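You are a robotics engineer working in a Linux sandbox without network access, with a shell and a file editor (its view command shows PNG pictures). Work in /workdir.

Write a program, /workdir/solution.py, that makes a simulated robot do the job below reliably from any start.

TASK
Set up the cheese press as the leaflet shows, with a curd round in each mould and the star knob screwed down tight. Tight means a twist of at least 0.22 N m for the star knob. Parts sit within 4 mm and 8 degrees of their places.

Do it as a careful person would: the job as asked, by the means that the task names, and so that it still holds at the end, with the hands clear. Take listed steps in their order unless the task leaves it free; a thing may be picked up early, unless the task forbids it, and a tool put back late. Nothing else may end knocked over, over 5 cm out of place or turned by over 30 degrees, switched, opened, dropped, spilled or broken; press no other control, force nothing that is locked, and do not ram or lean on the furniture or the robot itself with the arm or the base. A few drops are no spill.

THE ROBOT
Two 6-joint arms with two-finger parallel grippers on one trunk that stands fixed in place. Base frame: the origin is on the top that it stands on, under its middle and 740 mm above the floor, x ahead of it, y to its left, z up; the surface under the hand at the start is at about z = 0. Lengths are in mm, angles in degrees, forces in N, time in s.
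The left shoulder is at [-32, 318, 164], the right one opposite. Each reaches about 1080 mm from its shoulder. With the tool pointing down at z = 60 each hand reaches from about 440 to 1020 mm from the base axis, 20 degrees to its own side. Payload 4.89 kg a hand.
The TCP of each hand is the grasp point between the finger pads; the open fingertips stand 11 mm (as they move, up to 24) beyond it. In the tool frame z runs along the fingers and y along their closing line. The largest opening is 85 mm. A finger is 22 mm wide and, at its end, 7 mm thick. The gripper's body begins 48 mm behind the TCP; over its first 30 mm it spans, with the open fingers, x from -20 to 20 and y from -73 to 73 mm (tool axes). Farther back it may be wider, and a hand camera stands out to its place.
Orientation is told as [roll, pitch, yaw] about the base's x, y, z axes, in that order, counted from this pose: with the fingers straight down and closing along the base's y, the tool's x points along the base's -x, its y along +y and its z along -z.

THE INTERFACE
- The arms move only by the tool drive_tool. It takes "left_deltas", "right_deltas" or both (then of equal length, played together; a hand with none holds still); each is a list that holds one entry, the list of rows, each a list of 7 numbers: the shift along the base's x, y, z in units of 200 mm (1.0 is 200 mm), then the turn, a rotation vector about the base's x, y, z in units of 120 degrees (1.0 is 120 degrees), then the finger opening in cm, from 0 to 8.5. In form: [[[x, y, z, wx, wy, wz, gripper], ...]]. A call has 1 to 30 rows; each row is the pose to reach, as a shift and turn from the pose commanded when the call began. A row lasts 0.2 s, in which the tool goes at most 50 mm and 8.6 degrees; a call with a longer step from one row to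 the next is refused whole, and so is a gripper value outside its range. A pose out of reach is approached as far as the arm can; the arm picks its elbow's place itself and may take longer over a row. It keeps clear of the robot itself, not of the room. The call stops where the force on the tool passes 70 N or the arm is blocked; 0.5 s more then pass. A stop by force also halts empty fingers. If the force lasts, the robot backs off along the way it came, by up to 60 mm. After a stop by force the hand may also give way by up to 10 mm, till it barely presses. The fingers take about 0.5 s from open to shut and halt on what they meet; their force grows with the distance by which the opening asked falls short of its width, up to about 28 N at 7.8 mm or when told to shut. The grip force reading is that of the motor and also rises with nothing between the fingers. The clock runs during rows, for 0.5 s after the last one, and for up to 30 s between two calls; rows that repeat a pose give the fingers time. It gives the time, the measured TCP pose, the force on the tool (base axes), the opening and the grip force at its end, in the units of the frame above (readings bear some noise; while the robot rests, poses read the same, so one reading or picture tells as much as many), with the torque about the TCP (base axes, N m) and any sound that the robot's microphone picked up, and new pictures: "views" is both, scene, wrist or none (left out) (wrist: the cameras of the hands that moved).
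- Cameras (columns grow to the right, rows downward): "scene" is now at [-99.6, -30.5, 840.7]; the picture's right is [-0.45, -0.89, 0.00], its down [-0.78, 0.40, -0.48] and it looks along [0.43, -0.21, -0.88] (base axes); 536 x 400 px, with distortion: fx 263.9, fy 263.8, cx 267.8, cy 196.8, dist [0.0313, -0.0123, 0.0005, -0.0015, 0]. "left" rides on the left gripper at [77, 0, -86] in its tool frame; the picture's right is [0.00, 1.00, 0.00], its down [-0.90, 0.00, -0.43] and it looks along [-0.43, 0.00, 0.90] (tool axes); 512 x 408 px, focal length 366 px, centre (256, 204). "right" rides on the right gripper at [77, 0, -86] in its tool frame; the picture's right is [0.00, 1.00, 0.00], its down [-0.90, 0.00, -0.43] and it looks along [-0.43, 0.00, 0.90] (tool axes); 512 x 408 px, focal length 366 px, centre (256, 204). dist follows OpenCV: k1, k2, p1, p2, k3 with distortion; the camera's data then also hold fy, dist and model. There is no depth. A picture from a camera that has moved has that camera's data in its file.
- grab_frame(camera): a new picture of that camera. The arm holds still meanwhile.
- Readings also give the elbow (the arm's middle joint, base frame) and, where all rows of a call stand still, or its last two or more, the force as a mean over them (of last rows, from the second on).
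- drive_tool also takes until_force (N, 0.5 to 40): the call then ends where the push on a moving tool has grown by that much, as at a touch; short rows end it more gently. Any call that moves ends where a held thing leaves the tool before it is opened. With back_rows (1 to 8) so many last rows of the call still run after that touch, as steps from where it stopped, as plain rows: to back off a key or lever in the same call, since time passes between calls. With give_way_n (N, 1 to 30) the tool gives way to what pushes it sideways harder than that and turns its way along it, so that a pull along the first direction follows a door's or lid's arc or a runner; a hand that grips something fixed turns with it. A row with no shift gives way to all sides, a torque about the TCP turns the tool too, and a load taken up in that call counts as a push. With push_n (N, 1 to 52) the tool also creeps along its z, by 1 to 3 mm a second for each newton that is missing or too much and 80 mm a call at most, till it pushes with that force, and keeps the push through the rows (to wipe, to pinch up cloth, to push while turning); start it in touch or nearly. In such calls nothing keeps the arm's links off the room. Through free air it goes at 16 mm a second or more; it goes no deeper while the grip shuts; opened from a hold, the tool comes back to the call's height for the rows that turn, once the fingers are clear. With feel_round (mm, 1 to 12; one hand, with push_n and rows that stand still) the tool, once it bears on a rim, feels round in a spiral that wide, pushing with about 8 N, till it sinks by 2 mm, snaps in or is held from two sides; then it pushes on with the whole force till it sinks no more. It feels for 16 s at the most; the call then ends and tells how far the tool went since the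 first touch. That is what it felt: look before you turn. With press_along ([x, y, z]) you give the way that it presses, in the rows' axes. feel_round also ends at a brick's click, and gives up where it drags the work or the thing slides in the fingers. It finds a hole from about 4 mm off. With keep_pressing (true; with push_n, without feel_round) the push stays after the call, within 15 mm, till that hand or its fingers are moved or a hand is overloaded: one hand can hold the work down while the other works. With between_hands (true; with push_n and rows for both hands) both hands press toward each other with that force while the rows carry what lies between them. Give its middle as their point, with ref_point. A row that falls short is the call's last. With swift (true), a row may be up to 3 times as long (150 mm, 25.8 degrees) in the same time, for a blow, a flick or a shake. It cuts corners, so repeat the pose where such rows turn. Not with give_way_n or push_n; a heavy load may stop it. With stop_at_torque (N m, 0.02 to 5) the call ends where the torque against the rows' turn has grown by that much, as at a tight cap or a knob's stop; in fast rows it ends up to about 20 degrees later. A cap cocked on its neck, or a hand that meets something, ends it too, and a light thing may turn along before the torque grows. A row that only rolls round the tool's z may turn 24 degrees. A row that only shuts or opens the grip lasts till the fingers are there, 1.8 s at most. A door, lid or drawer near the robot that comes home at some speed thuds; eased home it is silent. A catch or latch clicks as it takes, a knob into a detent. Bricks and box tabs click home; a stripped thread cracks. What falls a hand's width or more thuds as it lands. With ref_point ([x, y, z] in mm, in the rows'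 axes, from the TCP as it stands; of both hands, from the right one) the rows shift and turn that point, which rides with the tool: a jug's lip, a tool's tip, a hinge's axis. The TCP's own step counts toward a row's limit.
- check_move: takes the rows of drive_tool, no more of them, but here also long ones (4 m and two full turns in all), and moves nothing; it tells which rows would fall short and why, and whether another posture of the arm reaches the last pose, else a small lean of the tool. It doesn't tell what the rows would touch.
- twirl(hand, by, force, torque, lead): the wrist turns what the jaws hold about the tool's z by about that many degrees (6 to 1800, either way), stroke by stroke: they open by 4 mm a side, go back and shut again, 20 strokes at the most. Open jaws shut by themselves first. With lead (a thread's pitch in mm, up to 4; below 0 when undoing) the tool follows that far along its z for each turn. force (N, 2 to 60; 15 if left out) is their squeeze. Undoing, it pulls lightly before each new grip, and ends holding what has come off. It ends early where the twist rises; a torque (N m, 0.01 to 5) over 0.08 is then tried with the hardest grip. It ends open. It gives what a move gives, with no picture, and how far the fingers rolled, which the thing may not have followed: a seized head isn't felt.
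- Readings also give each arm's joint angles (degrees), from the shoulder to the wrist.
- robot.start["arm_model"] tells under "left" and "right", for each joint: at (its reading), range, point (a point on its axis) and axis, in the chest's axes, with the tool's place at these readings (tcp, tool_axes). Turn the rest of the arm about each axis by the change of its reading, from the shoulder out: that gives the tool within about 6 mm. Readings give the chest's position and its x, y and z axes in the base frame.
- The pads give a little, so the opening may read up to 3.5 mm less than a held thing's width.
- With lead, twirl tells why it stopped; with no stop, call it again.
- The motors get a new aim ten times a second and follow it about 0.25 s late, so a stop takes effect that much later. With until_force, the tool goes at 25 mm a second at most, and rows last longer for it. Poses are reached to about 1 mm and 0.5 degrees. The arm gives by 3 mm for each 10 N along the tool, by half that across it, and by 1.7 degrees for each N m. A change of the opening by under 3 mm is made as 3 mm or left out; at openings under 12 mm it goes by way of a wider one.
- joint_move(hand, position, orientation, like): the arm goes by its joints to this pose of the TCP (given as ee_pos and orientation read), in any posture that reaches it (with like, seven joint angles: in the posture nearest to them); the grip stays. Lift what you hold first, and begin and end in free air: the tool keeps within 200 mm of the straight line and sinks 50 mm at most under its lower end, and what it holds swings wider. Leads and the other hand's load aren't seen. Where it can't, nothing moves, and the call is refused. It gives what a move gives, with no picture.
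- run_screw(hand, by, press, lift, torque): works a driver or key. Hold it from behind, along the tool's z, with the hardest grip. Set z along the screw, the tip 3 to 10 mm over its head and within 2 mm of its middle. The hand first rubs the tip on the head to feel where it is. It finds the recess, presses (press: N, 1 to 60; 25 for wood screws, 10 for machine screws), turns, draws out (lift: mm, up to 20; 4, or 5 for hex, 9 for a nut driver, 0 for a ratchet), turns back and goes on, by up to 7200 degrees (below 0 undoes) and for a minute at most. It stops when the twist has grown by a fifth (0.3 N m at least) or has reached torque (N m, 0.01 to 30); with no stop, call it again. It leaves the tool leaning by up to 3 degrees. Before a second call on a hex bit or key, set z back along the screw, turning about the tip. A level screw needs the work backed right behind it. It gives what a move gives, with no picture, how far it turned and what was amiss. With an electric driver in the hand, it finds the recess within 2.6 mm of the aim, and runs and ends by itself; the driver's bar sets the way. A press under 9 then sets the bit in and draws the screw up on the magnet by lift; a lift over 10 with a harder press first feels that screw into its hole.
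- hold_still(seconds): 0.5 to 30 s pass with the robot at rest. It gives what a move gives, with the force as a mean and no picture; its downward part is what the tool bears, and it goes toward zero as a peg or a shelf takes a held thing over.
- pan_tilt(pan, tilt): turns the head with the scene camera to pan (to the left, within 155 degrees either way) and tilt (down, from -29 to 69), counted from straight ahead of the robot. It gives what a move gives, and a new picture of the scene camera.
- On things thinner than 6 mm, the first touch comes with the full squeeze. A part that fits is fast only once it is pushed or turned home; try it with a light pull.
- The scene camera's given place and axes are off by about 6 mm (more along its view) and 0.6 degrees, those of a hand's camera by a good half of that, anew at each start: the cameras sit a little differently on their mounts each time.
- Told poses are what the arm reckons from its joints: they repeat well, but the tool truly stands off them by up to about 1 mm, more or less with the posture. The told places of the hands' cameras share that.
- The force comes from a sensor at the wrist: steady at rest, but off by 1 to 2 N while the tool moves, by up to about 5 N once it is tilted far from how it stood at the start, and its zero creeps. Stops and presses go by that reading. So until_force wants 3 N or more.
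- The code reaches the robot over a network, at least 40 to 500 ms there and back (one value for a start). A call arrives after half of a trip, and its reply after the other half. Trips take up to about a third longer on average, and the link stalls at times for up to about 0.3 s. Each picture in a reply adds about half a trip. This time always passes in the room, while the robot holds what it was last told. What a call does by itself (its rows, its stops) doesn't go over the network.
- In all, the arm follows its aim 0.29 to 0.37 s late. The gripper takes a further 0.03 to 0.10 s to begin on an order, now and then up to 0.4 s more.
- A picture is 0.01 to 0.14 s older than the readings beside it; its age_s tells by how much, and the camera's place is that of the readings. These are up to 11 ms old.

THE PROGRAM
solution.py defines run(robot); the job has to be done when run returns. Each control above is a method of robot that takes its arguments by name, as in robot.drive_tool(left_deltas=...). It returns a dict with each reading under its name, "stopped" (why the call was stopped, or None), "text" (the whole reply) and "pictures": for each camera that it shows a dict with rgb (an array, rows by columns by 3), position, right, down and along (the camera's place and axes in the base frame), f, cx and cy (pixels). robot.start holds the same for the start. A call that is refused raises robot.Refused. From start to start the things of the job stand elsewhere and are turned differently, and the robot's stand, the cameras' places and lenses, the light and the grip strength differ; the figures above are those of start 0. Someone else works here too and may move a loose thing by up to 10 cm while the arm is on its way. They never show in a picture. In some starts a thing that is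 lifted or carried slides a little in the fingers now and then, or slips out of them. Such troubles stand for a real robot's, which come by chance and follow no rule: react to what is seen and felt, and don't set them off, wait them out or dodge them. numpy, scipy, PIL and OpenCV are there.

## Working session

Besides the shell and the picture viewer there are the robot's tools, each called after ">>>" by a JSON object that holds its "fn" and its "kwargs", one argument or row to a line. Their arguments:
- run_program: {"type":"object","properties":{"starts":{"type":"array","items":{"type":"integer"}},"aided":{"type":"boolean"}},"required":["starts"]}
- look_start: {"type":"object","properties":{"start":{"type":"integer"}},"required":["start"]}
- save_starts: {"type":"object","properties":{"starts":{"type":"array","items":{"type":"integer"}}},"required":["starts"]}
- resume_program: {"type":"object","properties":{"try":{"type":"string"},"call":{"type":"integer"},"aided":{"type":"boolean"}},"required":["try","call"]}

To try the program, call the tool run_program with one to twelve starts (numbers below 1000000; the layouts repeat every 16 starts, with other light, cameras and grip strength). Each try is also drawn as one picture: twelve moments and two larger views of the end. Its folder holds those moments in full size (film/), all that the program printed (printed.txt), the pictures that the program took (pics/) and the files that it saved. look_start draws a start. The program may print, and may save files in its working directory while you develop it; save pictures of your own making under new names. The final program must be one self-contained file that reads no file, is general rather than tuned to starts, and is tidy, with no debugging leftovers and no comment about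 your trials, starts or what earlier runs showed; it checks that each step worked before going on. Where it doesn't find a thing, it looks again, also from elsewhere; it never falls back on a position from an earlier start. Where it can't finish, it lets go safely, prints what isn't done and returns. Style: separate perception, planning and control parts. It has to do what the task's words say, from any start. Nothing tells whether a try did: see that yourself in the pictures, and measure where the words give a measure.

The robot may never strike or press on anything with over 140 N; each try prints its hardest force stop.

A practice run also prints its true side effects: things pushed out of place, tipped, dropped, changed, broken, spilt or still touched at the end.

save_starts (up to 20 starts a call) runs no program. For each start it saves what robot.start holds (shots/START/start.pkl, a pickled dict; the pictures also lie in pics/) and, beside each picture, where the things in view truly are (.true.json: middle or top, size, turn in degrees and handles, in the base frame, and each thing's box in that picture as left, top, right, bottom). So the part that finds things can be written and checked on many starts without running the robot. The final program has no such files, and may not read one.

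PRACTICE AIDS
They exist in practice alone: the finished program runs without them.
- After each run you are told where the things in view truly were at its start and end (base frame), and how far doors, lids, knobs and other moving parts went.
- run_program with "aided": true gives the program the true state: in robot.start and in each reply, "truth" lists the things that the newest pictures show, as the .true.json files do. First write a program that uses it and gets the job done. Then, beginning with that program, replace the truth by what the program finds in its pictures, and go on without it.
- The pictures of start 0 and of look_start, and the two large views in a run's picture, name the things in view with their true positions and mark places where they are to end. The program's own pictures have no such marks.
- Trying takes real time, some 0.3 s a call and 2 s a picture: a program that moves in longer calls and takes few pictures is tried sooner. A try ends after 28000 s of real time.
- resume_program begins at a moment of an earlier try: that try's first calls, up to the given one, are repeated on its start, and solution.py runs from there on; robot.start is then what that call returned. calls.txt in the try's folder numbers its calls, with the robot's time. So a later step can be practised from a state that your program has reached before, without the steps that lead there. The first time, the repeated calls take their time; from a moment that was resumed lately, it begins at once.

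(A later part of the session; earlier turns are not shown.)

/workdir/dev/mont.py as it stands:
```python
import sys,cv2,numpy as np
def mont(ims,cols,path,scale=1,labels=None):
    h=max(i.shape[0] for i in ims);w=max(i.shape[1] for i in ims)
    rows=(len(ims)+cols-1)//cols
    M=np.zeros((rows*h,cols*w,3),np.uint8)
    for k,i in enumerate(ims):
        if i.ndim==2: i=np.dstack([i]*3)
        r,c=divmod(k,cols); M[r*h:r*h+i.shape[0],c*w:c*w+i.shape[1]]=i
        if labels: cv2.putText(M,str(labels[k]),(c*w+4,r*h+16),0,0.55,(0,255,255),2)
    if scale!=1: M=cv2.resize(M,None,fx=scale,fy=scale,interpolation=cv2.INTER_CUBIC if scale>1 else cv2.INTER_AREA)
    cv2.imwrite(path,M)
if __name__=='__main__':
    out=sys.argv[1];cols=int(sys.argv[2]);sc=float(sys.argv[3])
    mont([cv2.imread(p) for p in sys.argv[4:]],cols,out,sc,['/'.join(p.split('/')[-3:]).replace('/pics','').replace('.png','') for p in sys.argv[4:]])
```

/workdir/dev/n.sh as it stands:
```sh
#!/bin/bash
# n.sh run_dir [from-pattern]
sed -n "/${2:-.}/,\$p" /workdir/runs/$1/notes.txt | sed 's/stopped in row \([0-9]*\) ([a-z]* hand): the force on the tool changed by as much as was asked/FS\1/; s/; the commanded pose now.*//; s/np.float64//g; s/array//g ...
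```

```bash
cd /workdir; cd runs; grep -h -B1 -A0 "" /dev/null; for r in 021_* 037_* 019_* 013_*; do [ -f $r/notes.txt ] && awk -v r=$r '/STEP/{c=($3=="curd")} c&&/grip \{\}/{ if (match($0,/ w [0-9.]+ [0-9.]+/)) {s=s substr($0,RSTART+2,RLENGTH-2) ((index($0,"left the tool"))?"!":"") " |"} } c&&/held/&&s!=""{print r, s; s=""} /placed/{s=""}' $r/notes.txt; done
```

```text
021_start12  42.1 3.2 |
021_start12  42.4 3.5 |
021_start13  42.0 2.8 |
021_start13  41.6 3.0 |
021_start15  41.8 3.4 |
021_start15  42.1 3.2 |
021_start17  41.4 1.1! |
021_start17  42.9 1.0! |
021_start17  57.8 0.1 | 39.9 3.6 |
021_start2  42.0 2.6 |
021_start2  42.0 3.2 |
021_start20  42.0 3.2 |
021_start20  42.0 3.2 |
021_start6  42.3 2.5 |
021_start6  42.3 2.6 |
021_start7  42.0 3.4 |
021_start7  42.3 3.4 |
021_start8  42.0 3.5 |
021_start8  42.0 3.1 |
021_start9  41.5 1.5! |
037_start32  53.2 0.1 | 49.0 0.1 | 46.4 0.8 | 43.3 2.3 |
037_start32  53.2 0.0 | 50.2 0.0 | 46.4 0.1! |
037_start32  43.7 1.7 |
037_start33  53.2 0.1 | 50.0 0.0 | 42.8 11.2 |
037_start33  57.6 0.0 | 52.8 0.0 | 49.6 0.0 | 47.2 0.4 | 44.8 4.1! |
037_start33  56.8 0.1 | 52.8 0.1 | 50.0 0.1 | 47.2 0.5 | 43.6 2.4 |
037_start33  53.2 0.1 | 50.0 0.1 | 42.4 10.0 |
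037_start33  57.6 0.1 | 52.8 0.0 | 49.6 0.1 | 46.4 0.7! |
037_start33  43.6 1.7 |
037_start35  53.1 0.2 | 49.9 0.1 | 47.3 0.5 | 44.1 1.1! |
037_start35  42.0 0.8! |
037_start35  38.0 2.4! |
037_start35  53.1 0.1 | 49.9 0.1 | 47.6 1.2 | 42.0 2.2 |
037_start36  53.1 0.1 | 49.1 0.1 | 46.4 0.5 | 44.1 1.2! |
037_start36  41.2 1.5! |
037_start36  52.7 0.1 | 50.0 0.0 | 47.2 0.7 | 42.0 2.8 |
037_start37  52.7 0.2 | 49.6 0.0 | 46.9 0.5 | 43.2 1.6 |
037_start37  53.0 0.0 | 49.3 0.0 | 46.2 0.9 | 43.9 1.2! |
037_start37  40.5 3.7 |
037_start38  53.3 0.1 | 49.9 0.0 | 47.7 0.1! |
037_start38  44.0 0.9! |
037_start38  42.5 6.0! |
037_start38  52.4 0.2 | 49.3 0.1 | 46.8 0.9 | 45.9 0.8! |
037_start38  39.7 6.4 |
037_start39  52.4 0.1 | 49.3 0.0 | 46.5 0.5 | 44.3 1.8 |
037_start39  53.3 0.0 | 49.9 0.2 | 48.4 0.1! |
037_start39  44.3 2.1 |
037_start42  53.3 0.0 | 49.9 0.1 | 47.3 0.3 | 43.2 2.1 |
037_start42  53.3 0.0 | 49.9 0.0 | 46.8 0.4! |
037_start42  44.9 2.2! |
019_start0  42.5 3.5 |
019_start0  42.5 3.6 |
019_start1  42.0 6.1! |
019_start1  40.0 5.1 |
019_start1  42.0 2.6! |
019_start1  42.0 2.7 |
019_start10  41.9 2.5 |
019_start10  41.6 3.0 |
019_start14  42.0 2.8 |
019_start14  42.0 3.6 |
019_start14  41.6 3.9 |
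019_start3  42.4 2.8 |
019_start3  42.4 3.4 |
019_start4  42.3 2.9 |
019_start4  42.8 3.8 |
013_start11  45.2 1.8 |
013_start11  44.8 1.9 |
013_start13  44.5 1.3 |
013_start2  44.5 1.1 |
013_start8  44.9 2.1 |
```

```bash
cd /workdir/dev; ./n.sh 037_start35 "STEP bar" 190 | sed -n 1,90p
```

```text
262@628 STEP bar
262@628 plan bar left 0 0 30 28
262@628 rest right [-160. -22. 62. 40. 90. -97.] -72
266@642 locate bar [[0.91, 0.91]]
266@642 hover bar 0.8 [168.8 -342.2 0.8] 0.0
268@648 text: ["left hand out of reach, approached as far as the arm can: row 16 (row 16: the arm would meet the robot's body; short by 4.0 mm and 0.0 degrees)"]
268@648 PRINT Setback: the left arm fell short.
269@649 plan bar left 0 0 30 25
271@651 locate bar [[0.91, 0.91]]
271@651 hover bar 0.3 [168.8 -341.9 0.8] 0.0
273@657 text: ["left hand out of reach, approached as far as the arm can: row 16 (row 16: the arm would meet the robot's body; short by 5.0 mm and 0.0 degrees)"]
273@657 PRINT Setback: the left arm fell short.
274@659 plan bar left 0 0 30 30
274@659 rest right [144. -22. 62. 40. 90. -96.3] 47
274@659 PRINT A rest was left out: there is no free way for the right arm.
274@659 rest right [144. -5. 40. 35. 90. -96.3] 47
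274@659 PRINT A rest was left out: there is no free way for the right arm.
274@659 rest right [144. -24. 90. 66. 90. -96.3] 47
274@659 PRINT A rest was left out: there is no free way for the right arm.
277@696 locate bar [[0.91, 0.91]]
277@696 hover bar 0.1 [168.8 -342. 0.7] 0.0
279@702 text: ["left hand out of reach, approached as far as the arm can: row 16 (row 16: the arm would meet the robot's body; short by 6.0 mm and 0.0 degrees)"]
279@702 PRINT Setback: the left arm fell short.
280@704 plan bar left 0 0 30 21
282@705 locate bar [[0.91, 0.91]]
282@705 hover bar 0.3 [169. -342.2 0.6] 0.0
284@711 text: ["left hand out of reach, approached as far as the arm can: row 16 (row 16: the arm would meet the robot's body; short by 6.0 mm and 0.0 degrees)"]
284@711 PRINT Setback: the left arm fell short.
285@713 plan bar left -30 0 27 25
288@720 locate bar [[0.92, 0.92]]
288@720 hover bar 0.8 [168.6 -341.4 0.5] 0.0
290@725 text: ["left hand out of reach, approached as far as the arm can: row 10 (row 10: the arm would meet the robot's body; short by 5.0 mm and 0.0 degrees)"]
290@725 PRINT Setback: the left arm fell short.
291@726 plan bar left -15 0 27 32
293@728 locate bar [[0.91, 0.91]]
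293@728 hover bar 0.7 [168.8 -342. 0.7] 0.0
296@735 down 0.89 [0.3 -0.2 0.1]
297@737 grip {} z 32.6 F [-0.2, 0.5, 1.6] T [0.02, 0.06, 0.02] w 33.9 34.7 
299@739 held [0.81, 0.7] 2 0.81 [-0.8 -0.2 0.1] [-0.1 -0. -0.2] 33.9
301@742 held [0.87, 0.77] 2 0.87 [0.3 -0.2 -0.1] [0. -0. 0.1] 33.9
301@742 guides [0.76, 0.8, 0.82] [([0.8, 0.1, 0.4]), ([1.1, -0.4, 0.4]), ([0.2, 0.3, 0.8])]
304@745 held [0.88, 0.78] 2 0.88 [-0.3 -0.1 0.1] [-0. -0. -0.1] 33.9
306@749 lowered 59.5 -0.4
307@752 lowered 10.0 -0.7
308@755 lowered 0.0 0.9
309@756 grip {} z 145.0 F [-0.5, 0.7, 0.6] T [-0.07, -0.04, 0.03] w 44.4 0.1 
311@758 placed 1 0.89 [-0.4 0.4 0.7] [-0.2 -0.2 -0.2] [0.95]
311@758 STEP spring
311@758 plan spring right push [32.5 -32.5 0. ] 3 3
311@758 rest left [0. -5. 40. 35. 90. 18.9] 37
314@773 locate spring [[0.64, 0.64], [0.72, 0.48], [0.7, 0.58], [0.68, 0.57], [0.33, 0.23]]
314@773 hover spring 9.9 [394.1 -443.1 6.5] 84.4
321@793 locate spring [[0.6, 0.6], [0.86, 0.68], [0.65, 0.52], [0.51, 0.39], [0.68, 0.56]]
321@793 PRINT Setback: no hand can take the spring as it was seen.
328@816 locate spring [[0.65, 0.65], [0.81, 0.65], [0.55, 0.42], [0.61, 0.48], [0.52, 0.41]]
328@816 PRINT Setback: no hand can take the spring as it was seen.
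328@816 plan spring right -45.0 0 2 5
331@829 locate spring [[0.8, 0.8], [0.63, 0.46], [0.85, 0.7], [0.77, 0.62], [0.7, 0.58]]
331@829 hover spring 1.6 [389.9 -438.3 10. ] 94.0
334@835 down 0.72 [-0.1 -0.3 -4.3]
335@837 grip {} z 24.9 F [1.1, 1.0, 0.0] T [-0.08, 0.16, 0.01] w 19.7 30.2 
337@839 held [0.8, 0.65] 2 0.8 [-1.7 -0.3 1.6] [-0. -0. 0.] 19.7
339@845 held [0.82, 0.66] 2 0.82 [-0.5 -0.2 0.4] [-0. -0. 0.] 19.7
339@845 guides [0.69] [([0.5, 0.1, 0.3])]
342@848 held [0.85, 0.68] 2 0.85 [-0.5 0. 0.4] [-0. -0. 0.] 19.7
344@851 lowered 43.5 9.4
345@861 feel_round {'feel_round': 4.0, 'push_n': 8.0, 'press_along': [0, 0, -1]} z 160.9 F [0.7, -0.2, 1.4] T [-0.03, 0.16, 0.06] w 19.7 29.8 stopped in row 1 (right hand): it sank and bears
345@861 text: ['the right tool went since the first touch: [-3.3, 0.4, -51.2]', 'stopped in row 1 (right hand): it sank and bears again, or is held from two sides; the commanded pose is now 
345@861 lowered 43.5 -41.5
345@861 lowered 10.0 -8.0
346@862 lowered 0.0 2.0
347@864 grip {} z 160.9 F [0.8, 0.0, 0.5] T [-0.04, 0.06, 0.05] w 28.7 0.0 
349@865 placed 1 0.82 [-1.1 0.3 -0.3] [0.3 -0. -0. ] [0.58]
349@865 STEP washer
349@865 plan washer right 0 0 11 63
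351@869 locate washer [[0.92, 0.92]]
351@869 hover washer 1.0 [517.8 -328. 9.4] 1.8
354@875 down 0.9 [0. 0. -0.]
355@877 grip {} z 35.1 F [-0.2, 0.7, 0.9] T [-0.14, -0.02, 0.02] w 27.5 34.3 
357@879 held [0.77, 0.83] 2 0.83 [0.9 0.3 -0.7] [1.7 3.6 -0. ] 27.5
359@882 held [0.91, 0.81] 2 0.91 [0.1 -0.5 -0. ] [-0. 0. 0.] 27.5
359@882 guides [0.68] [([0.1, -0.4, -0.2])]
362@885 held [0.91, 0.81] 2 0.91 [0.3 -0.2 -0. ] [-0. 0. 0.] 27.5
364@890 lowered 13.5 0.7
365@891 lowered 10.0 -0.4
366@893 lowered 0.0 2.9
367@895 grip {} z 185.9 F [-0.2, 1.0, 0.9] T [-0.17, -0.03, 0.03] w 36.5 0.0 
369@896 placed 1 0.9 [-0.7 -0.2 1. ] [-0.2 0. -0. ] [0.68]
369@896 STEP knob
369@896 plan knob right 0 0 30 67
```

```bash
cd /workdir/dev; ./n.sh 037_start33 "STEP mould" 230 | awk '/STEP follower/{exit} {print}' | cut -c1-220
```

```text
99@272 STEP mould
99@272 plan mould left 0 1 30 69
101@275 locate mould [[0.92, 0.92]]
101@275 hover mould 0.6 [386.6 -203.7 0.1] 0.0
104@281 down 0.76 [0. 0.4 0.6]
105@283 grip {} z 52.1 F [0.1, -0.3, 0.6] T [0.02, 0.01, -0.02] w 57.6 19.4 
107@285 held [0.77, 0.68] 2 0.77 [-0.4 0.6 -0.1] [0. -0.1 -0. ] 57.6
109@288 held [0.7, 0.59] 2 0.7 [0.3 -0.5 -0.1] [0. -0. -0.] 57.6
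109@288 guides [0.8] [([0.6, -0.2, 0.2])]
113@297 held [0.74, 0.61] 2 0.74 [0.5 -0.2 -0. ] [-0. 0. 0.] 57.6
115@301 lowered 0.0 4.4
116@308 feel_round {'feel_round': 4.0, 'push_n': 8.0, 'press_along': [0, 0, -1]} z 80.3 F [0.1, 0.0, 0.9] T [0.17, 0.02, -0.03] w 57.2 20.4 stopped in row 1 (left hand): it sank and bears again, or is held from two sides
116@308 text: ['the left tool went since the first touch: [-2.9, 2.1, -0.7]', 'stopped in row 1 (left hand): it sank and bears again, or is held from two sides; the commanded pose is now the measured one']
116@308 lowered 0.0 -0.4
117@310 lowered 0.0 -0.4
118@311 grip {} z 78.8 F [-0.2, -0.2, -0.1] T [0.03, 0.0, -0.02] w 66.8 0.1 
120@313 placed 1 0.54 [-0.2 -0.3 0. ] [-0.1 0.3 0. ] [0.93]
127@329 placed 3 0.57 [-0.7 -0.6 0.3] [-0.4 0.7 -0. ] [0.86, 0.53, 0.95]
127@329 STEP mould
127@329 plan mould left 0 -1 30 63
129@332 locate mould [[0.93, 0.93]]
129@332 hover mould 1.2 [230.1 -19.1 0. ] 0.0
131@337 PRINT Setback: the hand was stopped on its way to the mould.
132@339 plan mould left 0 -1 30 66
134@342 locate mould [[0.13, 0.13], [1.17, 0.91]]
134@342 hover mould 64.4 [294. -26.8 0.1] 0.0
134@342 plan mould left 0 -1 30 67
136@344 locate mould [[0.92, 0.92]]
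136@344 hover mould 0.8 [293.4 -26.4 0.1] 0.0
139@349 down 0.77 [0.1 0.2 0.3]
140@351 grip {} z 52.1 F [0.2, -0.2, 0.0] T [0.04, 0.05, -0.01] w 58.0 20.3 
142@353 held [0.74, 0.67] 2 0.74 [-0.5 0.6 -0.1] [0. -0. 0.] 58.0
144@356 held [0.6, 0.55] 2 0.6 [0.8 -0.8 0.1] [-0. 0. -0.] 58.0
144@356 guides [0.84] [([-0.7, 0.6, -0.2])]
148@365 held [0.55, 0.62] 2 0.62 [-0.7 0.2 1.7] [0.1 0.4 -0. ] 58.0
150@368 lowered 0.0 5.2
151@371 feel_round {'feel_round': 4.0, 'push_n': 8.0, 'press_along': [0, 0, -1]} z 82.2 F [-0.5, 0.1, 0.2] T [0.01, -0.09, -0.01] w 58.0 19.2 stopped in row 1 (left hand): it sank and bears again, or is held from two sid
151@371 text: ['the left tool went since the first touch: [-0.8, 0.6, -5.2]', 'stopped in row 1 (left hand): it sank and bears again, or is held from two sides; the commanded pose is now the measured one']
151@371 lowered 0.0 -0.5
152@372 lowered 0.0 -0.5
153@373 grip {} z 81.0 F [-0.1, -0.5, 0.1] T [0.06, 0.0, -0.02] w 67.2 0.1 
155@376 placed 1 0.92 [-1.2 0.5 -0.1] [-0.2 -0.2 -0. ] [0.92]
155@376 STEP curd
155@376 plan curd right 0 -1 12 61
155@376 rest left [0. -5. 40. 35. 90. 120.] -83
158@387 locate curd [[0.8, 0.8]]
158@387 hover curd 1.0 [299. -607.6 4.1] 10.6
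161@393 down 0.73 [-0.1 0.3 0.5]
162@394 grip {} z 61.5 F [0.1, -0.7, 1.6] T [0.06, -0.01, 0.02] w 53.2 0.1 
163@396 grip {} z 61.4 F [0.0, -0.6, 1.6] T [0.05, -0.01, 0.01] w 50.0 0.0 
164@396 grip {} z 62.0 F [0.7, -1.6, 2.9] T [0.04, -0.07, 0.01] w 42.8 11.2 
165@397 play {} z 78.6 F [-0.9, -1.0, 0.7] T [0.12, -0.12, 0.01] w 47.6 0.0 stopped in row 2 (right hand): the held thing left the tool; the commanded pose is now the measured one 
165@397 PRINT Setback: the right arm was stopped: stopped in row 2 (right hand): the held thing left the tool; the commanded pose is now the measured one.
167@399 held [0.11, 0.03] 16 0.11 [-1.3 -0.4 -0. ] [-0. 0. 0.] 47.6
168@400 grip {} z 147.3 F [-1.1, -0.4, 0.3] T [0.05, -0.17, -0.02] w 57.6 0.0 
168@400 PRINT Setback: the curd has slipped out of the fingers.
174@407 locate curd [[0.75, 0.75], [0.73, 0.76], [0.73, 0.76]]
174@407 find 150.0 right 3 []
174@407 plan curd right 0 -1 19 67
176@411 locate curd [[0.84, 0.84]]
176@411 hover curd 3.4 [299.9 -608.7 4.4] 10.3
179@416 down 0.73 [-0.4 0.1 -0. ]
180@417 grip {} z 60.9 F [0.4, -0.5, 0.9] T [0.05, 0.06, 0.02] w 52.8 0.0 
181@418 grip {} z 60.9 F [0.1, -0.4, 0.6] T [0.05, 0.01, 0.01] w 49.6 0.0 
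182@419 grip {} z 61.0 F [-0.5, -0.6, 1.0] T [0.05, -0.06, 0.0] w 47.2 0.4 
183@421 grip {} z 60.5 F [0.2, -0.7, 1.2] T [0.15, -0.02, 0.01] w 44.8 4.1 stopped in row 1 (right hand): the held thing left the tool; the commanded pose is now the measured one 
184@422 play {} z 103.2 F [0.0, -0.2, 0.4] T [0.04, -0.01, -0.01] w 44.0 0.2 stopped in row 3 (right hand): the held thing left the tool; the commanded pose is now the measured one 
184@422 PRINT Setback: the right arm was stopped: stopped in row 3 (right hand): the held thing left the tool; the commanded pose is now the measured one.
186@423 held [0.09, 0.05] 16 0.09 [-2.5 -1.7 0. ] [0. -0. -0.] 44.0
187@425 grip {} z 144.2 F [-0.1, -0.7, 0.7] T [0.09, -0.02, -0.01] w 56.8 0.1 
187@425 PRINT Setback: the curd has slipped out of the fingers.
193@432 locate curd [[0.75, 0.75], [0.73, 0.76], [0.73, 0.76]]
193@432 find 150.0 right 3 []
193@432 plan curd right 0 -1 17 67
195@436 locate curd [[0.82, 0.82]]
195@436 hover curd 2.8 [299.6 -612.1 4. ] 9.6
198@441 down 0.72 [-0.1 0.1 0.5]
199@442 grip {} z 60.6 F [-0.6, -1.4, 1.2] T [0.16, -0.08, 0.04] w 52.8 0.1 
200@444 grip {} z 60.6 F [-0.4, -1.2, 1.3] T [0.13, -0.04, 0.04] w 50.0 0.1 
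201@444 grip {} z 60.6 F [-0.4, -1.4, 1.6] T [0.18, -0.02, 0.05] w 47.2 0.5 
202@445 grip {} z 61.0 F [-0.6, -1.6, 2.7] T [0.15, -0.03, 0.04] w 43.6 2.4 
204@447 held [0.58, 0.51] 2 0.58 [-0.3 0.4 -0. ] [0. -0. 0.] 43.2
206@450 held [0.67, 0.58] 2 0.67 [0.2 -0.3 0. ] [0. -0. 0.] 43.2
206@450 guides [0.93] [([0.1, -1.6, 0. ])]
209@456 held [0.71, 0.63] 2 0.71 [-0.3 -0.2 -0. ] [0. -0. 0.] 43.2
211@460 lowered 43.5 0.0
212@461 lowered 30.5 0.6
213@463 lowered 20.5 -0.7
214@464 grip {} z 109.8 F [0.1, -0.1, 0.5] T [0.01, -0.01, 0.02] w 57.2 0.1 
216@467 placed 1 0.52 [0.5 -0.3 0.3] [-0.2 0.1 -0. ] [0.93]
216@467 STEP curd
216@467 plan curd right 0 1 12 61
218@470 locate curd [[0.75, 0.75]]
218@470 hover curd 2.1 [391.7 -617.1 3.6] 9.2
221@475 down 0.73 [-0.1 -0.1 0.7]
222@477 grip {} z 59.7 F [0.9, 0.6, 1.3] T [-0.09, 0.09, 0.05] w 53.2 0.1 
223@478 grip {} z 59.7 F [0.6, 0.3, 0.6] T [-0.04, 0.07, 0.04] w 50.0 0.1 
224@478 grip {} z 60.7 F [1.1, 0.5, 4.4] T [-0.02, -0.01, 0.03] w 42.4 10.0 
225@479 play {} z 77.8 F [0.8, 0.2, 0.8] T [-0.02, 0.08, 0.02] w 47.6 0.0 stopped in row 2 (right hand): the held thing left the tool; the commanded pose is now the measured one 
225@479 PRINT Setback: the right arm was stopped: stopped in row 2 (right hand): the held thing left the tool; the commanded pose is now the measured one.
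227@481 held [0.09, 0.02] 16 0.09 [-0.8 -1. -0. ] [-0. -0. -0.] 47.6
228@482 grip {} z 147.8 F [1.2, -0.1, -0.8] T [0.03, 0.17, 0.03] w 57.6 0.1 
228@482 PRINT Setback: the curd has slipped out of the fingers.
232@488 locate curd [[0.74, 0.74], [0.72, 0.75], [0.72, 0.75]]
232@488 find 150.0 right 2 []
232@488 plan curd right 0 1 15 62
234@492 locate curd [[0.75, 0.75]]
234@492 hover curd 2.0 [391.4 -617. 3.9] 9.2
237@498 down 0.72 [-0.1 0.2 0.3]
238@499 grip {} z 60.1 F [1.1, 0.5, 1.3] T [-0.1, 0.09, 0.07] w 52.8 0.0 
239@500 grip {} z 60.1 F [0.9, 0.4, 0.9] T [-0.07, 0.08, 0.07] w 49.6 0.1 
240@501 grip {} z 60.4 F [1.6, 0.4, 0.8] T [-0.06, 0.19, 0.06] w 46.4 0.7 stopped in row 1 (right hand): the held thing left the tool; the commanded pose is now the measured one 
241@502 grip {} z 60.7 F [1.4, 0.1, 1.7] T [-0.07, 0.14, 0.05] w 43.6 1.7 
243@504 held [0.53, 0.59] 2 0.59 [-0.9 -0.6 0.5] [-0. -1.5 -0. ] 43.6
245@509 held [0.72, 0.65] 2 0.72 [1. -0.2 0. ] [0. 0. 0.] 43.6
245@509 guides [0.92] [([-0.8, 0.6, -0.1])]
248@515 held [0.72, 0.66] 2 0.72 [-0.2 -0.3 -0. ] [-0. 0. -0.] 43.6
250@519 lowered 43.5 0.6
251@520 lowered 30.5 -0.1
252@522 lowered 20.5 0.0
253@523 grip {} z 110.8 F [0.6, 0.5, 0.9] T [-0.09, 0.03, 0.0] w 57.2 0.1 
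255@526 placed 1 0.64 [-0.3 -0.9 -0.4] [-0.2 -0.3 0. ] [0.93]
```

```bash
cd /workdir/dev; echo 36; ./n.sh 037_start36 "STEP follower" 200 | awk '/STEP spring/{exit} {print}' | tail -n +14 | cut -c1-200; echo 37; ./n.sh 037_start37 "STEP mould" 200 | awk '/STEP curd/{exit} {print}' | cut -c1-200; ./n.sh 037_start37 "STEP washer" 200 | head -9; echo 38; ./n.sh 037_start38 "STEP pan" 200 | awk '/STEP mould/{exit} {print}'
```

```text
36
216@444 placed 1 0.7 [0.6 0. 0.1] [-0. 0.1 0. ] [0.96]
216@444 STEP follower
216@444 plan follower right 0 1 30 66
218@448 locate follower [[0.74, 0.74]]
218@448 hover follower 4.2 [509.2 -587.9 0.6] 0.0
221@453 down 0.72 [0.4 -0.2 0.3]
222@455 grip {} z 39.1 F [-0.2, -0.1, 1.5] T [0.04, -0.01, 0.02] w 23.5 33.6 
223@456 play {} z 109.5 F [0.1, -0.4, -0.2] T [0.06, 0.06, 0.01] w 14.5 0.1 stopped in row 5 (right hand): the held thing left the tool; the commanded pose is now the measured one 
223@456 PRINT Setback: the right arm was stopped: stopped in row 5 (right hand): the held thing left the tool; the commanded pose is now the measured one.
225@457 held [0.12, 0.01] 16 0.12 [-1.2 -0.4 -0. ] [-0. 0. 0.] 14.5
226@459 grip {} z 130.1 F [0.1, -0.2, -1.0] T [0.04, 0.04, 0.01] w 36.3 0.0 
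226@459 PRINT Setback: the follower has slipped out of the fingers.
232@466 locate follower [[0.65, 0.65], [0.88, 0.65], [0.79, 0.63], [0.76, 0.6]]
232@466 find 150.0 right 3 []
232@466 plan follower right 0 1 30 67
234@475 locate follower [[0.72, 0.72]]
234@475 hover follower 0.7 [508.6 -588.4 0.6] 0.0
237@481 down 0.73 [0.2 -0.2 0.5]
238@482 grip {} z 39.3 F [-0.2, -0.1, 1.0] T [0.02, -0.02, 0.02] w 23.5 33.0 
240@484 held [0.7, 0.55] 2 0.7 [-0.5 0.7 -0. ] [-0.1 -0. 0. ] 23.5
242@488 held [0.7, 0.59] 2 0.7 [-0.6 0. 0. ] [-0. -0. 0.] 23.5
242@488 guides [0.9] [([0.1, 0.1, -0.5])]
245@494 held [0.6, 0.5] 2 0.6 [-0.3 -0.1 -0. ] [0. 0. -0.] 23.5
247@498 lowered 0.0 0.2
248@499 lowered 0.0 -1.6
249@500 grip {} z 113.6 F [0.4, 0.0, 0.3] T [0.01, 0.07, 0.02] w 36.3 0.1 
251@502 placed 1 0.62 [-0.4 -0.3 0.3] [-0.2 0.1 0. ] [0.97]
251@502 STEP bar
251@502 plan bar right 0 0 7 54
253@505 locate bar [[0.91, 0.91]]
253@505 hover bar 3.0 [377.2 -244.9 0.8] 0.0
256@510 down 0.91 [0.1 -0.1 0.5]
257@512 grip {} z 30.1 F [0.5, -0.5, 0.0] T [0.06, 0.03, 0.02] w 34.0 38.2 
259@514 held [0.83, 0.74] 2 0.83 [-0.1 0.5 -0.1] [-0. -0.1 0.1] 34.0
261@516 held [0.83, 0.73] 2 0.83 [0.2 0.1 -0.1] [-0. -0. 0.] 34.0
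261@516 guides [0.83, 0.65, 0.69] [([-3. , 0.7, -0.1]), ([-0. , -0.3, 0.2]), ([-0.8, 0.4, -0. ])]
264@519 held [0.85, 0.75] 2 0.85 [-0.2 -0.1 -0. ] [0. -0.1 -0.1] 34.0
266@522 lowered 59.5 0.1
267@525 lowered 10.0 -0.2
268@527 lowered 0.0 5.8
269@544 feel_round {'feel_round': 4.0, 'push_n': 8.0, 'press_along': [0, 0, -1]} z 146.4 F [-9.6, -6.5, 10.2] T [-0.02, 0.12, -0.02] w 34.0 37.8 
269@544 text: ['the right tool went since the first touch: [1.0, 0.4, -0.3]']
270@546 lowered 0.0 5.3
271@555 feel_round {'feel_round': 4.0, 'push_n': 8.0, 'press_along': [0, 0, -1]} z 147.0 F [1.7, -0.7, 0.7] T [0.07, 0.06, -0.01] w 34.0 38.1 stopped in row 1 (right hand): it sank and bears again, or
271@555 text: ['the right tool went since the first touch: [-2.4, -0.8, 0.1]', 'stopped in row 1 (right hand): it sank and bears again, or is held from two sides; the commanded pose is now the measure
272@556 lowered 0.0 5.5
272@556 PRINT Setback: the bar does not go in.
274@558 held [0.4, 0.76] 2 0.76 [0.2 -0. 3.9] [0.3 -1. -0.1] 34.0
277@565 held [0.84, 0.74] 2 0.84 [0.4 -1.6 -0. ] [-0. -0. 0.] 34.0
277@565 guides [0.82, 0.75, 0.62] [([0.3, -0.9, -0. ]), ([-1.6, 0.1, 0. ]), ([0.1, 0.7, 0.2])]
280@568 held [0.81, 0.71] 2 0.81 [-0.3 0.4 -0.1] [-0. 0. -0.1] 34.0
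282@572 lowered 59.5 -0.4
283@575 lowered 10.0 0.2
284@577 lowered 0.0 2.1
285@578 grip {} z 147.1 F [0.1, 0.0, 0.2] T [0.02, 0.05, 0.02] w 44.3 0.1 
287@580 placed 1 0.84 [0.5 0. 1.1] [-0.3 -0.3 0.1] [0.98]
37
95@241 STEP mould
95@241 plan mould left 0 1 30 67
97@245 locate mould [[0.92, 0.92]]
97@245 hover mould 0.7 [285.6 10.3 -0. ] 0.0
100@250 down 0.7 [0.1 -0.3 -0. ]
101@253 grip {} z 52.1 F [-0.5, 0.2, 2.6] T [0.06, 0.01, 0.01] w 57.1 43.1 
103@255 held [0.66, 0.58] 2 0.66 [-0.4 1.4 0. ] [-0. 0. 0.] 57.1
105@258 held [0.57, 0.51] 2 0.57 [0.9 -1.5 0. ] [0. -0. -0.] 57.1
105@258 guides [0.68] [([-0.1, 0.6, 0.1])]
109@268 held [0.64, 0.55] 2 0.64 [0.2 -0. 0. ] [0. -0. -0.] 57.1
111@272 lowered 0.0 0.9
112@273 lowered 0.0 0.9
113@274 grip {} z 81.2 F [-0.1, -0.7, -0.2] T [0.1, 0.0, 0.01] w 67.7 0.0 
115@277 placed 1 0.88 [-0.2 -0.1 -0.5] [0.1 -0.2 -0. ] [0.89]
115@277 STEP mould
115@277 plan mould right -15 -1 20 37
115@277 rest left [0. -5. 40. 35. 90. -25.3] -7
119@295 locate mould [[0.92, 0.92]]
119@295 hover mould 3.5 [-93.4 -59.3 -0.3] 0.0
122@301 down 0.07 [-0.1 -0.2 0. ]
122@301 PRINT Setback: the mould is not between the fingers.
123@303 plan mould right -15 -1 8 47
125@306 locate mould [[0.06, 0.06], [1.21, 0.88], [0.55, 0.38]]
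125@306 hover mould 84.2 [-143.6 8.3 -0.3] 0.0
125@306 plan mould left 15 -1 17 42
125@306 rest right [16. -5. 40. 35. 90. 58.8] 5
129@325 locate mould [[0.83, 0.83]]
129@325 hover mould 1.5 [-143.5 9.8 -0. ] 0.0
132@331 down 0.57 [0.4 0.1 0.4]
133@333 grip {} z 53.5 F [-0.6, -0.1, -0.1] T [0.03, -0.06, 0.03] w 57.1 42.9 
135@335 held [0.59, 0.44] 2 0.59 [0.2 -1.2 0. ] [-0. 0. -0.] 57.1
137@343 held [0.41, 0.29] 16 0.43 [-2.6 -3.8 -2.4] [4.9 -5.4 1.7] 57.1
137@343 guides [0.71] [([-0.3, 0.2, -0.1])]
141@352 held [0.53, 0.44] 16 0.53 [-0. -0.6 -0.1] [0. 0. 0.] 57.1
143@356 lowered 0.0 7.4
144@373 feel_round {'feel_round': 4.0, 'push_n': 8.0, 'press_along': [0, 0, -1]} z 85.0 F [2.2, 0.7, 7.2] T [0.02, 0.03, 0.02] w 57.1 43.6 
144@373 text: ['the left tool went since the first touch: [-3.8, -5.0, -2.5]']
145@375 lowered 0.0 4.8
146@392 feel_round {'feel_round': 4.0, 'push_n': 8.0, 'press_along': [0, 0, -1]} z 84.7 F [3.9, -1.3, 7.3] T [-0.09, 0.03, 0.01] w 57.1 43.7 
146@392 text: ['the left tool went since the first touch: [2.0, 0.7, -0.4]']
147@393 lowered 0.0 4.4
147@393 PRINT Setback: the mould does not go in.
149@396 held [0.55, 0.45] 2 0.55 [-0. 0.3 -0. ] [0. 0. 0.] 57.1
151@400 held [0.39, 0.37] 16 0.39 [-0.4 1.2 -0. ] [-0. -0. -0.] 57.1
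151@400 guides [0.8] [([-0.2, 0.7, -0.1])]
155@410 held [0.58, 0.48] 2 0.58 [-0.2 -0.1 -0.1] [0. -0. 0.] 57.1
157@413 lowered 0.0 7.5
158@430 feel_round {'feel_round': 4.0, 'push_n': 8.0, 'press_along': [0, 0, -1]} z 84.5 F [5.6, -0.4, 6.4] T [-0.01, -0.24, -0.01] w 57.1 42.9 
158@430 text: ['the left tool went since the first touch: [1.2, -5.6, -3.2]']
159@431 lowered 0.0 4.3
160@449 feel_round {'feel_round': 4.0, 'push_n': 8.0, 'press_along': [0, 0, -1]} z 84.2 F [1.9, -2.6, 5.3] T [-0.09, -0.17, -0.02] w 57.1 43.4 
160@449 text: ['the left tool went since the first touch: [0.1, 0.3, -0.3]']
161@450 lowered 0.0 4.0
161@450 PRINT Setback: the mould does not go in.
163@453 held [0.45, 0.44] 16 0.54 [2.3 5.3 3. ] [-5.2 2.7 -1.2] 57.1
165@455 held [0.62, 0.59] 2 0.62 [-0.3 -0.1 -0.2] [-0. -0. -0.] 57.1
165@455 guides [0.77] [([-0.1, -0.1, 0.1])]
169@464 held [0.7, 0.6] 2 0.7 [-0.1 0.3 -0.1] [-0. 0. -0.] 57.1
171@468 lowered 0.0 0.0
172@469 lowered 0.0 -0.1
173@470 grip {} z 82.2 F [0.1, -0.8, 0.7] T [0.14, -0.01, 0.0] w 67.7 0.0 
175@473 placed 1 0.91 [0.1 -0.3 0.1] [-0.3 -0.1 -0. ] [0.94]
312@712 STEP washer
319@733 locate washer [[0.87, 0.87]]
319@733 PRINT Setback: no hand can take the washer as it was seen.
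319@733 plan washer left 0 0 14 69
321@735 locate washer [[0.87, 0.87]]
321@735 hover washer 0.5 [406.5 -130.2 8.5] 1.7
324@740 down 0.83 [0.6 -0.5 1.2]
325@742 grip {} z 33.6 F [0.2, -0.5, 0.5] T [0.08, 0.04, 0.01] w 27.9 39.0 
327@744 held [0.82, 0.74] 2 0.82 [-0.1 -1. -0. ] [-0. 0. -0.] 27.9
38
73@199 STEP pan
73@199 plan pan left 0 0 27 44
75@203 locate pan [[0.87, 0.87]]
75@203 hover pan 2.2 [12.8 -299.1 -0.1] 0.0
79@212 down 0.78 [-0.3 0.4 1.6]
80@214 grip {} z 30.1 F [0.1, 0.2, 0.1] T [0.02, 0.01, -0.01] w 2.8 19.5 
81@216 play {} z 126.2 F [-0.3, 0.3, -0.1] T [-0.05, -0.05, -0.02] w 0.0 19.1 stopped in row 8 (left hand): the held thing left the tool; the commanded pose is now the measured one 
81@216 PRINT Setback: the left arm was stopped: stopped in row 8 (left hand): the held thing left the tool; the commanded pose is now the measured one.
83@217 held [0.14, 0.02] 16 0.14 [0.6 -0.6 0. ] [0. -0. 0.2] 0.0
84@219 grip {} z 153.4 F [-0.2, 0.3, -0.1] T [-0.04, -0.04, -0.04] w 8.1 0.0 
84@219 PRINT Setback: the pan has slipped out of the fingers.
92@229 locate pan [[0.89, 0.89]]
92@229 find 150.0 left 4 []
92@229 plan pan left 0 0 15 51
95@238 locate pan [[0.83, 0.83]]
95@238 hover pan 0.7 [28.4 -271.9 0.2] 0.0
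98@246 down 0.87 [-0.2 -0.6 1.1]
99@248 grip {} z 30.8 F [-0.2, 0.8, 1.5] T [0.03, -0.2, 0.04] w 2.8 19.3 
101@250 held [0.16, 0.07] 16 0.16 [0.5 0.4 -0. ] [0. 0. 0.2] 3.1
102@252 grip {} z 152.9 F [-0.5, 0.6, -0.6] T [-0.07, -0.06, -0.03] w 8.1 0.0 
102@252 PRINT Setback: the pan has slipped out of the fingers.
118@276 locate pan [[0.85, 0.85]]
118@276 find 150.0 left 8 []
118@276 plan pan left 0 0 30 61
120@282 locate pan [[0.87, 0.87]]
120@282 hover pan 1.2 [-18. -271. 0.3] 0.0
123@290 down 0.83 [0.2 0. 1.1]
124@291 grip {} z 30.4 F [0.3, 0.6, 0.1] T [-0.04, 0.13, 0.02] w 2.8 19.5 
126@293 held [0.75, 0.69] 2 0.75 [0.4 -0.9 0. ] [0. -0. -0.4] 2.8
128@298 held [0.46, 0.58] 2 0.58 [1.6 0.7 -0.3] [-1.5 1.1 -0.1] 2.8
128@298 guides [0.89] [([0.7, 1. , -0.1])]
131@302 held [0.69, 0.61] 2 0.69 [0.1 -0.4 -0. ] [0. -0. 0.2] 2.8
133@307 lowered 147.0 -0.5
134@313 lowered 10.0 -0.0
135@316 lowered 0.0 1.3
136@317 grip {} z 55.9 F [-0.8, -0.1, 1.9] T [-0.05, -0.11, 0.0] w 7.8 0.1 
138@320 placed 1 0.89 [0.8 -0.6 -0. ] [-0.3 -0.2 -0.4] [1.0]
```

```bash
cd /workdir/dev; cat v.py mkresume.py data.py snap.py; cat ov.py
```

```text
import sys;sys.path.insert(0,'/workdir/dev')
import snap,cv2,numpy as np
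from mont import mont
ims=[]
for a in sys.argv[1:]:
    run,ns=a.split(':');L={l['n']:l for l in snap.log(run)}
    for n in ns.split(','):
        p=list(L[int(n)]['picture'].values())[0];im=cv2.imdecode(p['rgb'],1)[...,::-1].copy()
        cv2.putText(im,f'{run} {n}',(5,15),0,0.5,(0,0,255),1);ims.append(im)
mont(ims,3,'/workdir/view/a.png',1.0)
"""mkresume.py RUN CALL : builds solution.py that restores the snapshot taken at that call (a STEP)"""
import sys,snap,pickle,base64,zlib,os
run,n=sys.argv[1],int(sys.argv[2]);sn=snap.snaps(run);d=sn[n]
if not isinstance(d['clutter'],list): d['clutter']=[d['clutter']]
blob=base64.b64encode(zlib.compress(pickle.dumps(d))).decode()
open('/tmp/res.py','w').write(f'''
import base64,zlib
def _prepare(self):
    d=pickle.loads(zlib.decompress(base64.b64decode("{blob}")))
    r=Room(d['edges']);r.things=[Thing(k,p) for k,p in d['things']];r.clutter=d['clutter'];r.bare_cells=d['bare'];r.travel_height=d['height']
    self.equip(r);self.press.base=r.all('base')[0];self.press.parts={{k:r.things[i] for k,i in d['parts'].items()}};self.arms.opening=d['opening']
    for c,(cit,lens,mount,tables) in d['optics'].items():
        o=self.arms.optics[c]=Optics.__new__(Optics);o.camera_in_tool,o.lens,o.mount,o.tables=cit,SimpleNamespace(**lens),mount,tables
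    STATE['n']={n}
Job.prepare=_prepare
''')
os.system('python3 build.py log.py /tmp/res.py '+' '.join(sys.argv[3:]))
"""loads logged pictures as Views"""
import pickle,glob,cv2,numpy as np
from layouts import KIND,merge
class _R: Refused=Exception
def load(S,path,keep=None):
    out=[];O={}
    for l in pickle.load(open(path,'rb')):
        for cam,p in l['picture'].items():
            if l['tag']=='scene' and cam!='scene': continue
            if keep and not keep(l): continue
            p=dict(p);p['rgb']=cv2.imdecode(p['rgb'],1)
            r=_R();r.start=dict(l['reading'],pictures={cam:p});a=S.Arms(r);a.optics[cam]=O.setdefault(cam,a.optics[cam])
            v=a.view(cam)
            if l.get('mount') is not None: v.mount=l['mount']
            v.cam=cam;v.tag=l['tag'];v.truth=l['reading'].get('truth',[]);v.raw=p['rgb'];v.reading=l['reading'];v.extra=l.get('extra');v.log=l;out.append(v)
    return out
def true_thing(S,t):
    k=KIND.get(t['name'])
    if k is None: return None
    return S.Thing(k,S.standing(*t['centre'][:2],t['foot_top_z'][0],t['yaw']))
def surveys():
    return {int(p.split('start')[1].split('/')[0]):p for p in sorted(glob.glob('/workdir/runs/009_*/log.pkl')+glob.glob('/workdir/runs/010_*/log.pkl'))}
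import pickle,numpy as np
def room_of(S,d):
    r=S.Room(d['edges']);r.things=[S.Thing(k,p) for k,p in d['things']];r.clutter=d['clutter'] if isinstance(d['clutter'],list) else [d['clutter']];r.bare_cells=d['bare'];r.travel_height=d['height'];return r
def snaps(run): return pickle.load(open(f'/workdir/runs/{run}/snaps.pkl','rb'))
def log(run): return pickle.load(open(f'/workdir/runs/{run}/log.pkl','rb'))
def joints(l,h): return np.delete(np.array(l['reading'][h+'_joint angles'],float),2)
"""ov.py run n1 n2 ... : overlays of the held/nearest thing in logged pictures"""
import sol as S,numpy as np,cv2,data,show,sys
from mont import mont
run=sys.argv[1];ns=[int(a) for a in sys.argv[3:]];kind=sys.argv[2]
V=data.load(S,f'/workdir/runs/{run}/log.pkl',lambda l:l['n'] in ns);ims=[]
for v in V:
    T=[S.Thing(k,p) for k,p in v.log['things']]
    L=[S.Thing(k,v.tool@p) for h,(k,p) in v.log['load'].items() if h==v.cam]
    C=[t for t in T+L if t.kind==kind];t=min(C,key=lambda t:np.linalg.norm(t.pose[:3,3]-v.tool[:3,3]))
    ims.append(show.overlay(S,v,[t],T+L,size=480,pad=25))
mont(ims,3,'../view/a.png',1.0)
```

```bash
cd /workdir/dev; export OMP_NUM_THREADS=1; python3 v.py 037_start35:84,86,89 037_start38:101,126,128 037_start37:135,137,141; cat show.py
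```

```text
import cv2,numpy as np,json
def fileview(S,path,opening=None):
    d=json.load(open(path.replace('.png','.json')));d['rgb']=cv2.imread(path)[...,::-1].copy()
    cam,_=S.camera_of(d)
    M=np.eye(4);M[:3,:3]=S.Rotation.from_matrix(np.array([[0,1,0],[-0.9026,0,-0.4305],[-0.4305,0,0.9026]]).T).as_matrix();M[:3,3]=[77,0,-86]
    v=S.View(d,tool=cam@S.inverse(M),opening=opening or 85.);v.raw=d['rgb'];return v
def overlay(S,v,things,others=(),zoom=4,pad=12,box=None,size=None,dots=True):
    P=[v.pixels(S.moved(t.pose,S.visible_edges(v,t,others)[0])) for t in things]
    A=np.vstack(P)
    if box is None:
        if not len(A): return np.zeros((50,50,3),np.uint8)
        box=(*np.maximum(A.min(0)-pad,0).astype(int),*(A.max(0)+pad).astype(int))
    x0,y0,x1,y1=box
    im=v.raw[y0:y1,x0:x1,::-1]
    if size: zoom=size/max(im.shape[:2])
    im=cv2.resize(im,None,fx=zoom,fy=zoom,interpolation=cv2.INTER_CUBIC)
    im=np.clip(255*(im/255.)**0.75*1.1,0,255).astype(np.uint8)
    if dots:
      for p in A: cv2.circle(im,tuple((((p-(x0,y0)+.5)*zoom-.5)*16).astype(int)),14,(0,0,255),-1,cv2.LINE_AA,4)
    return im
```

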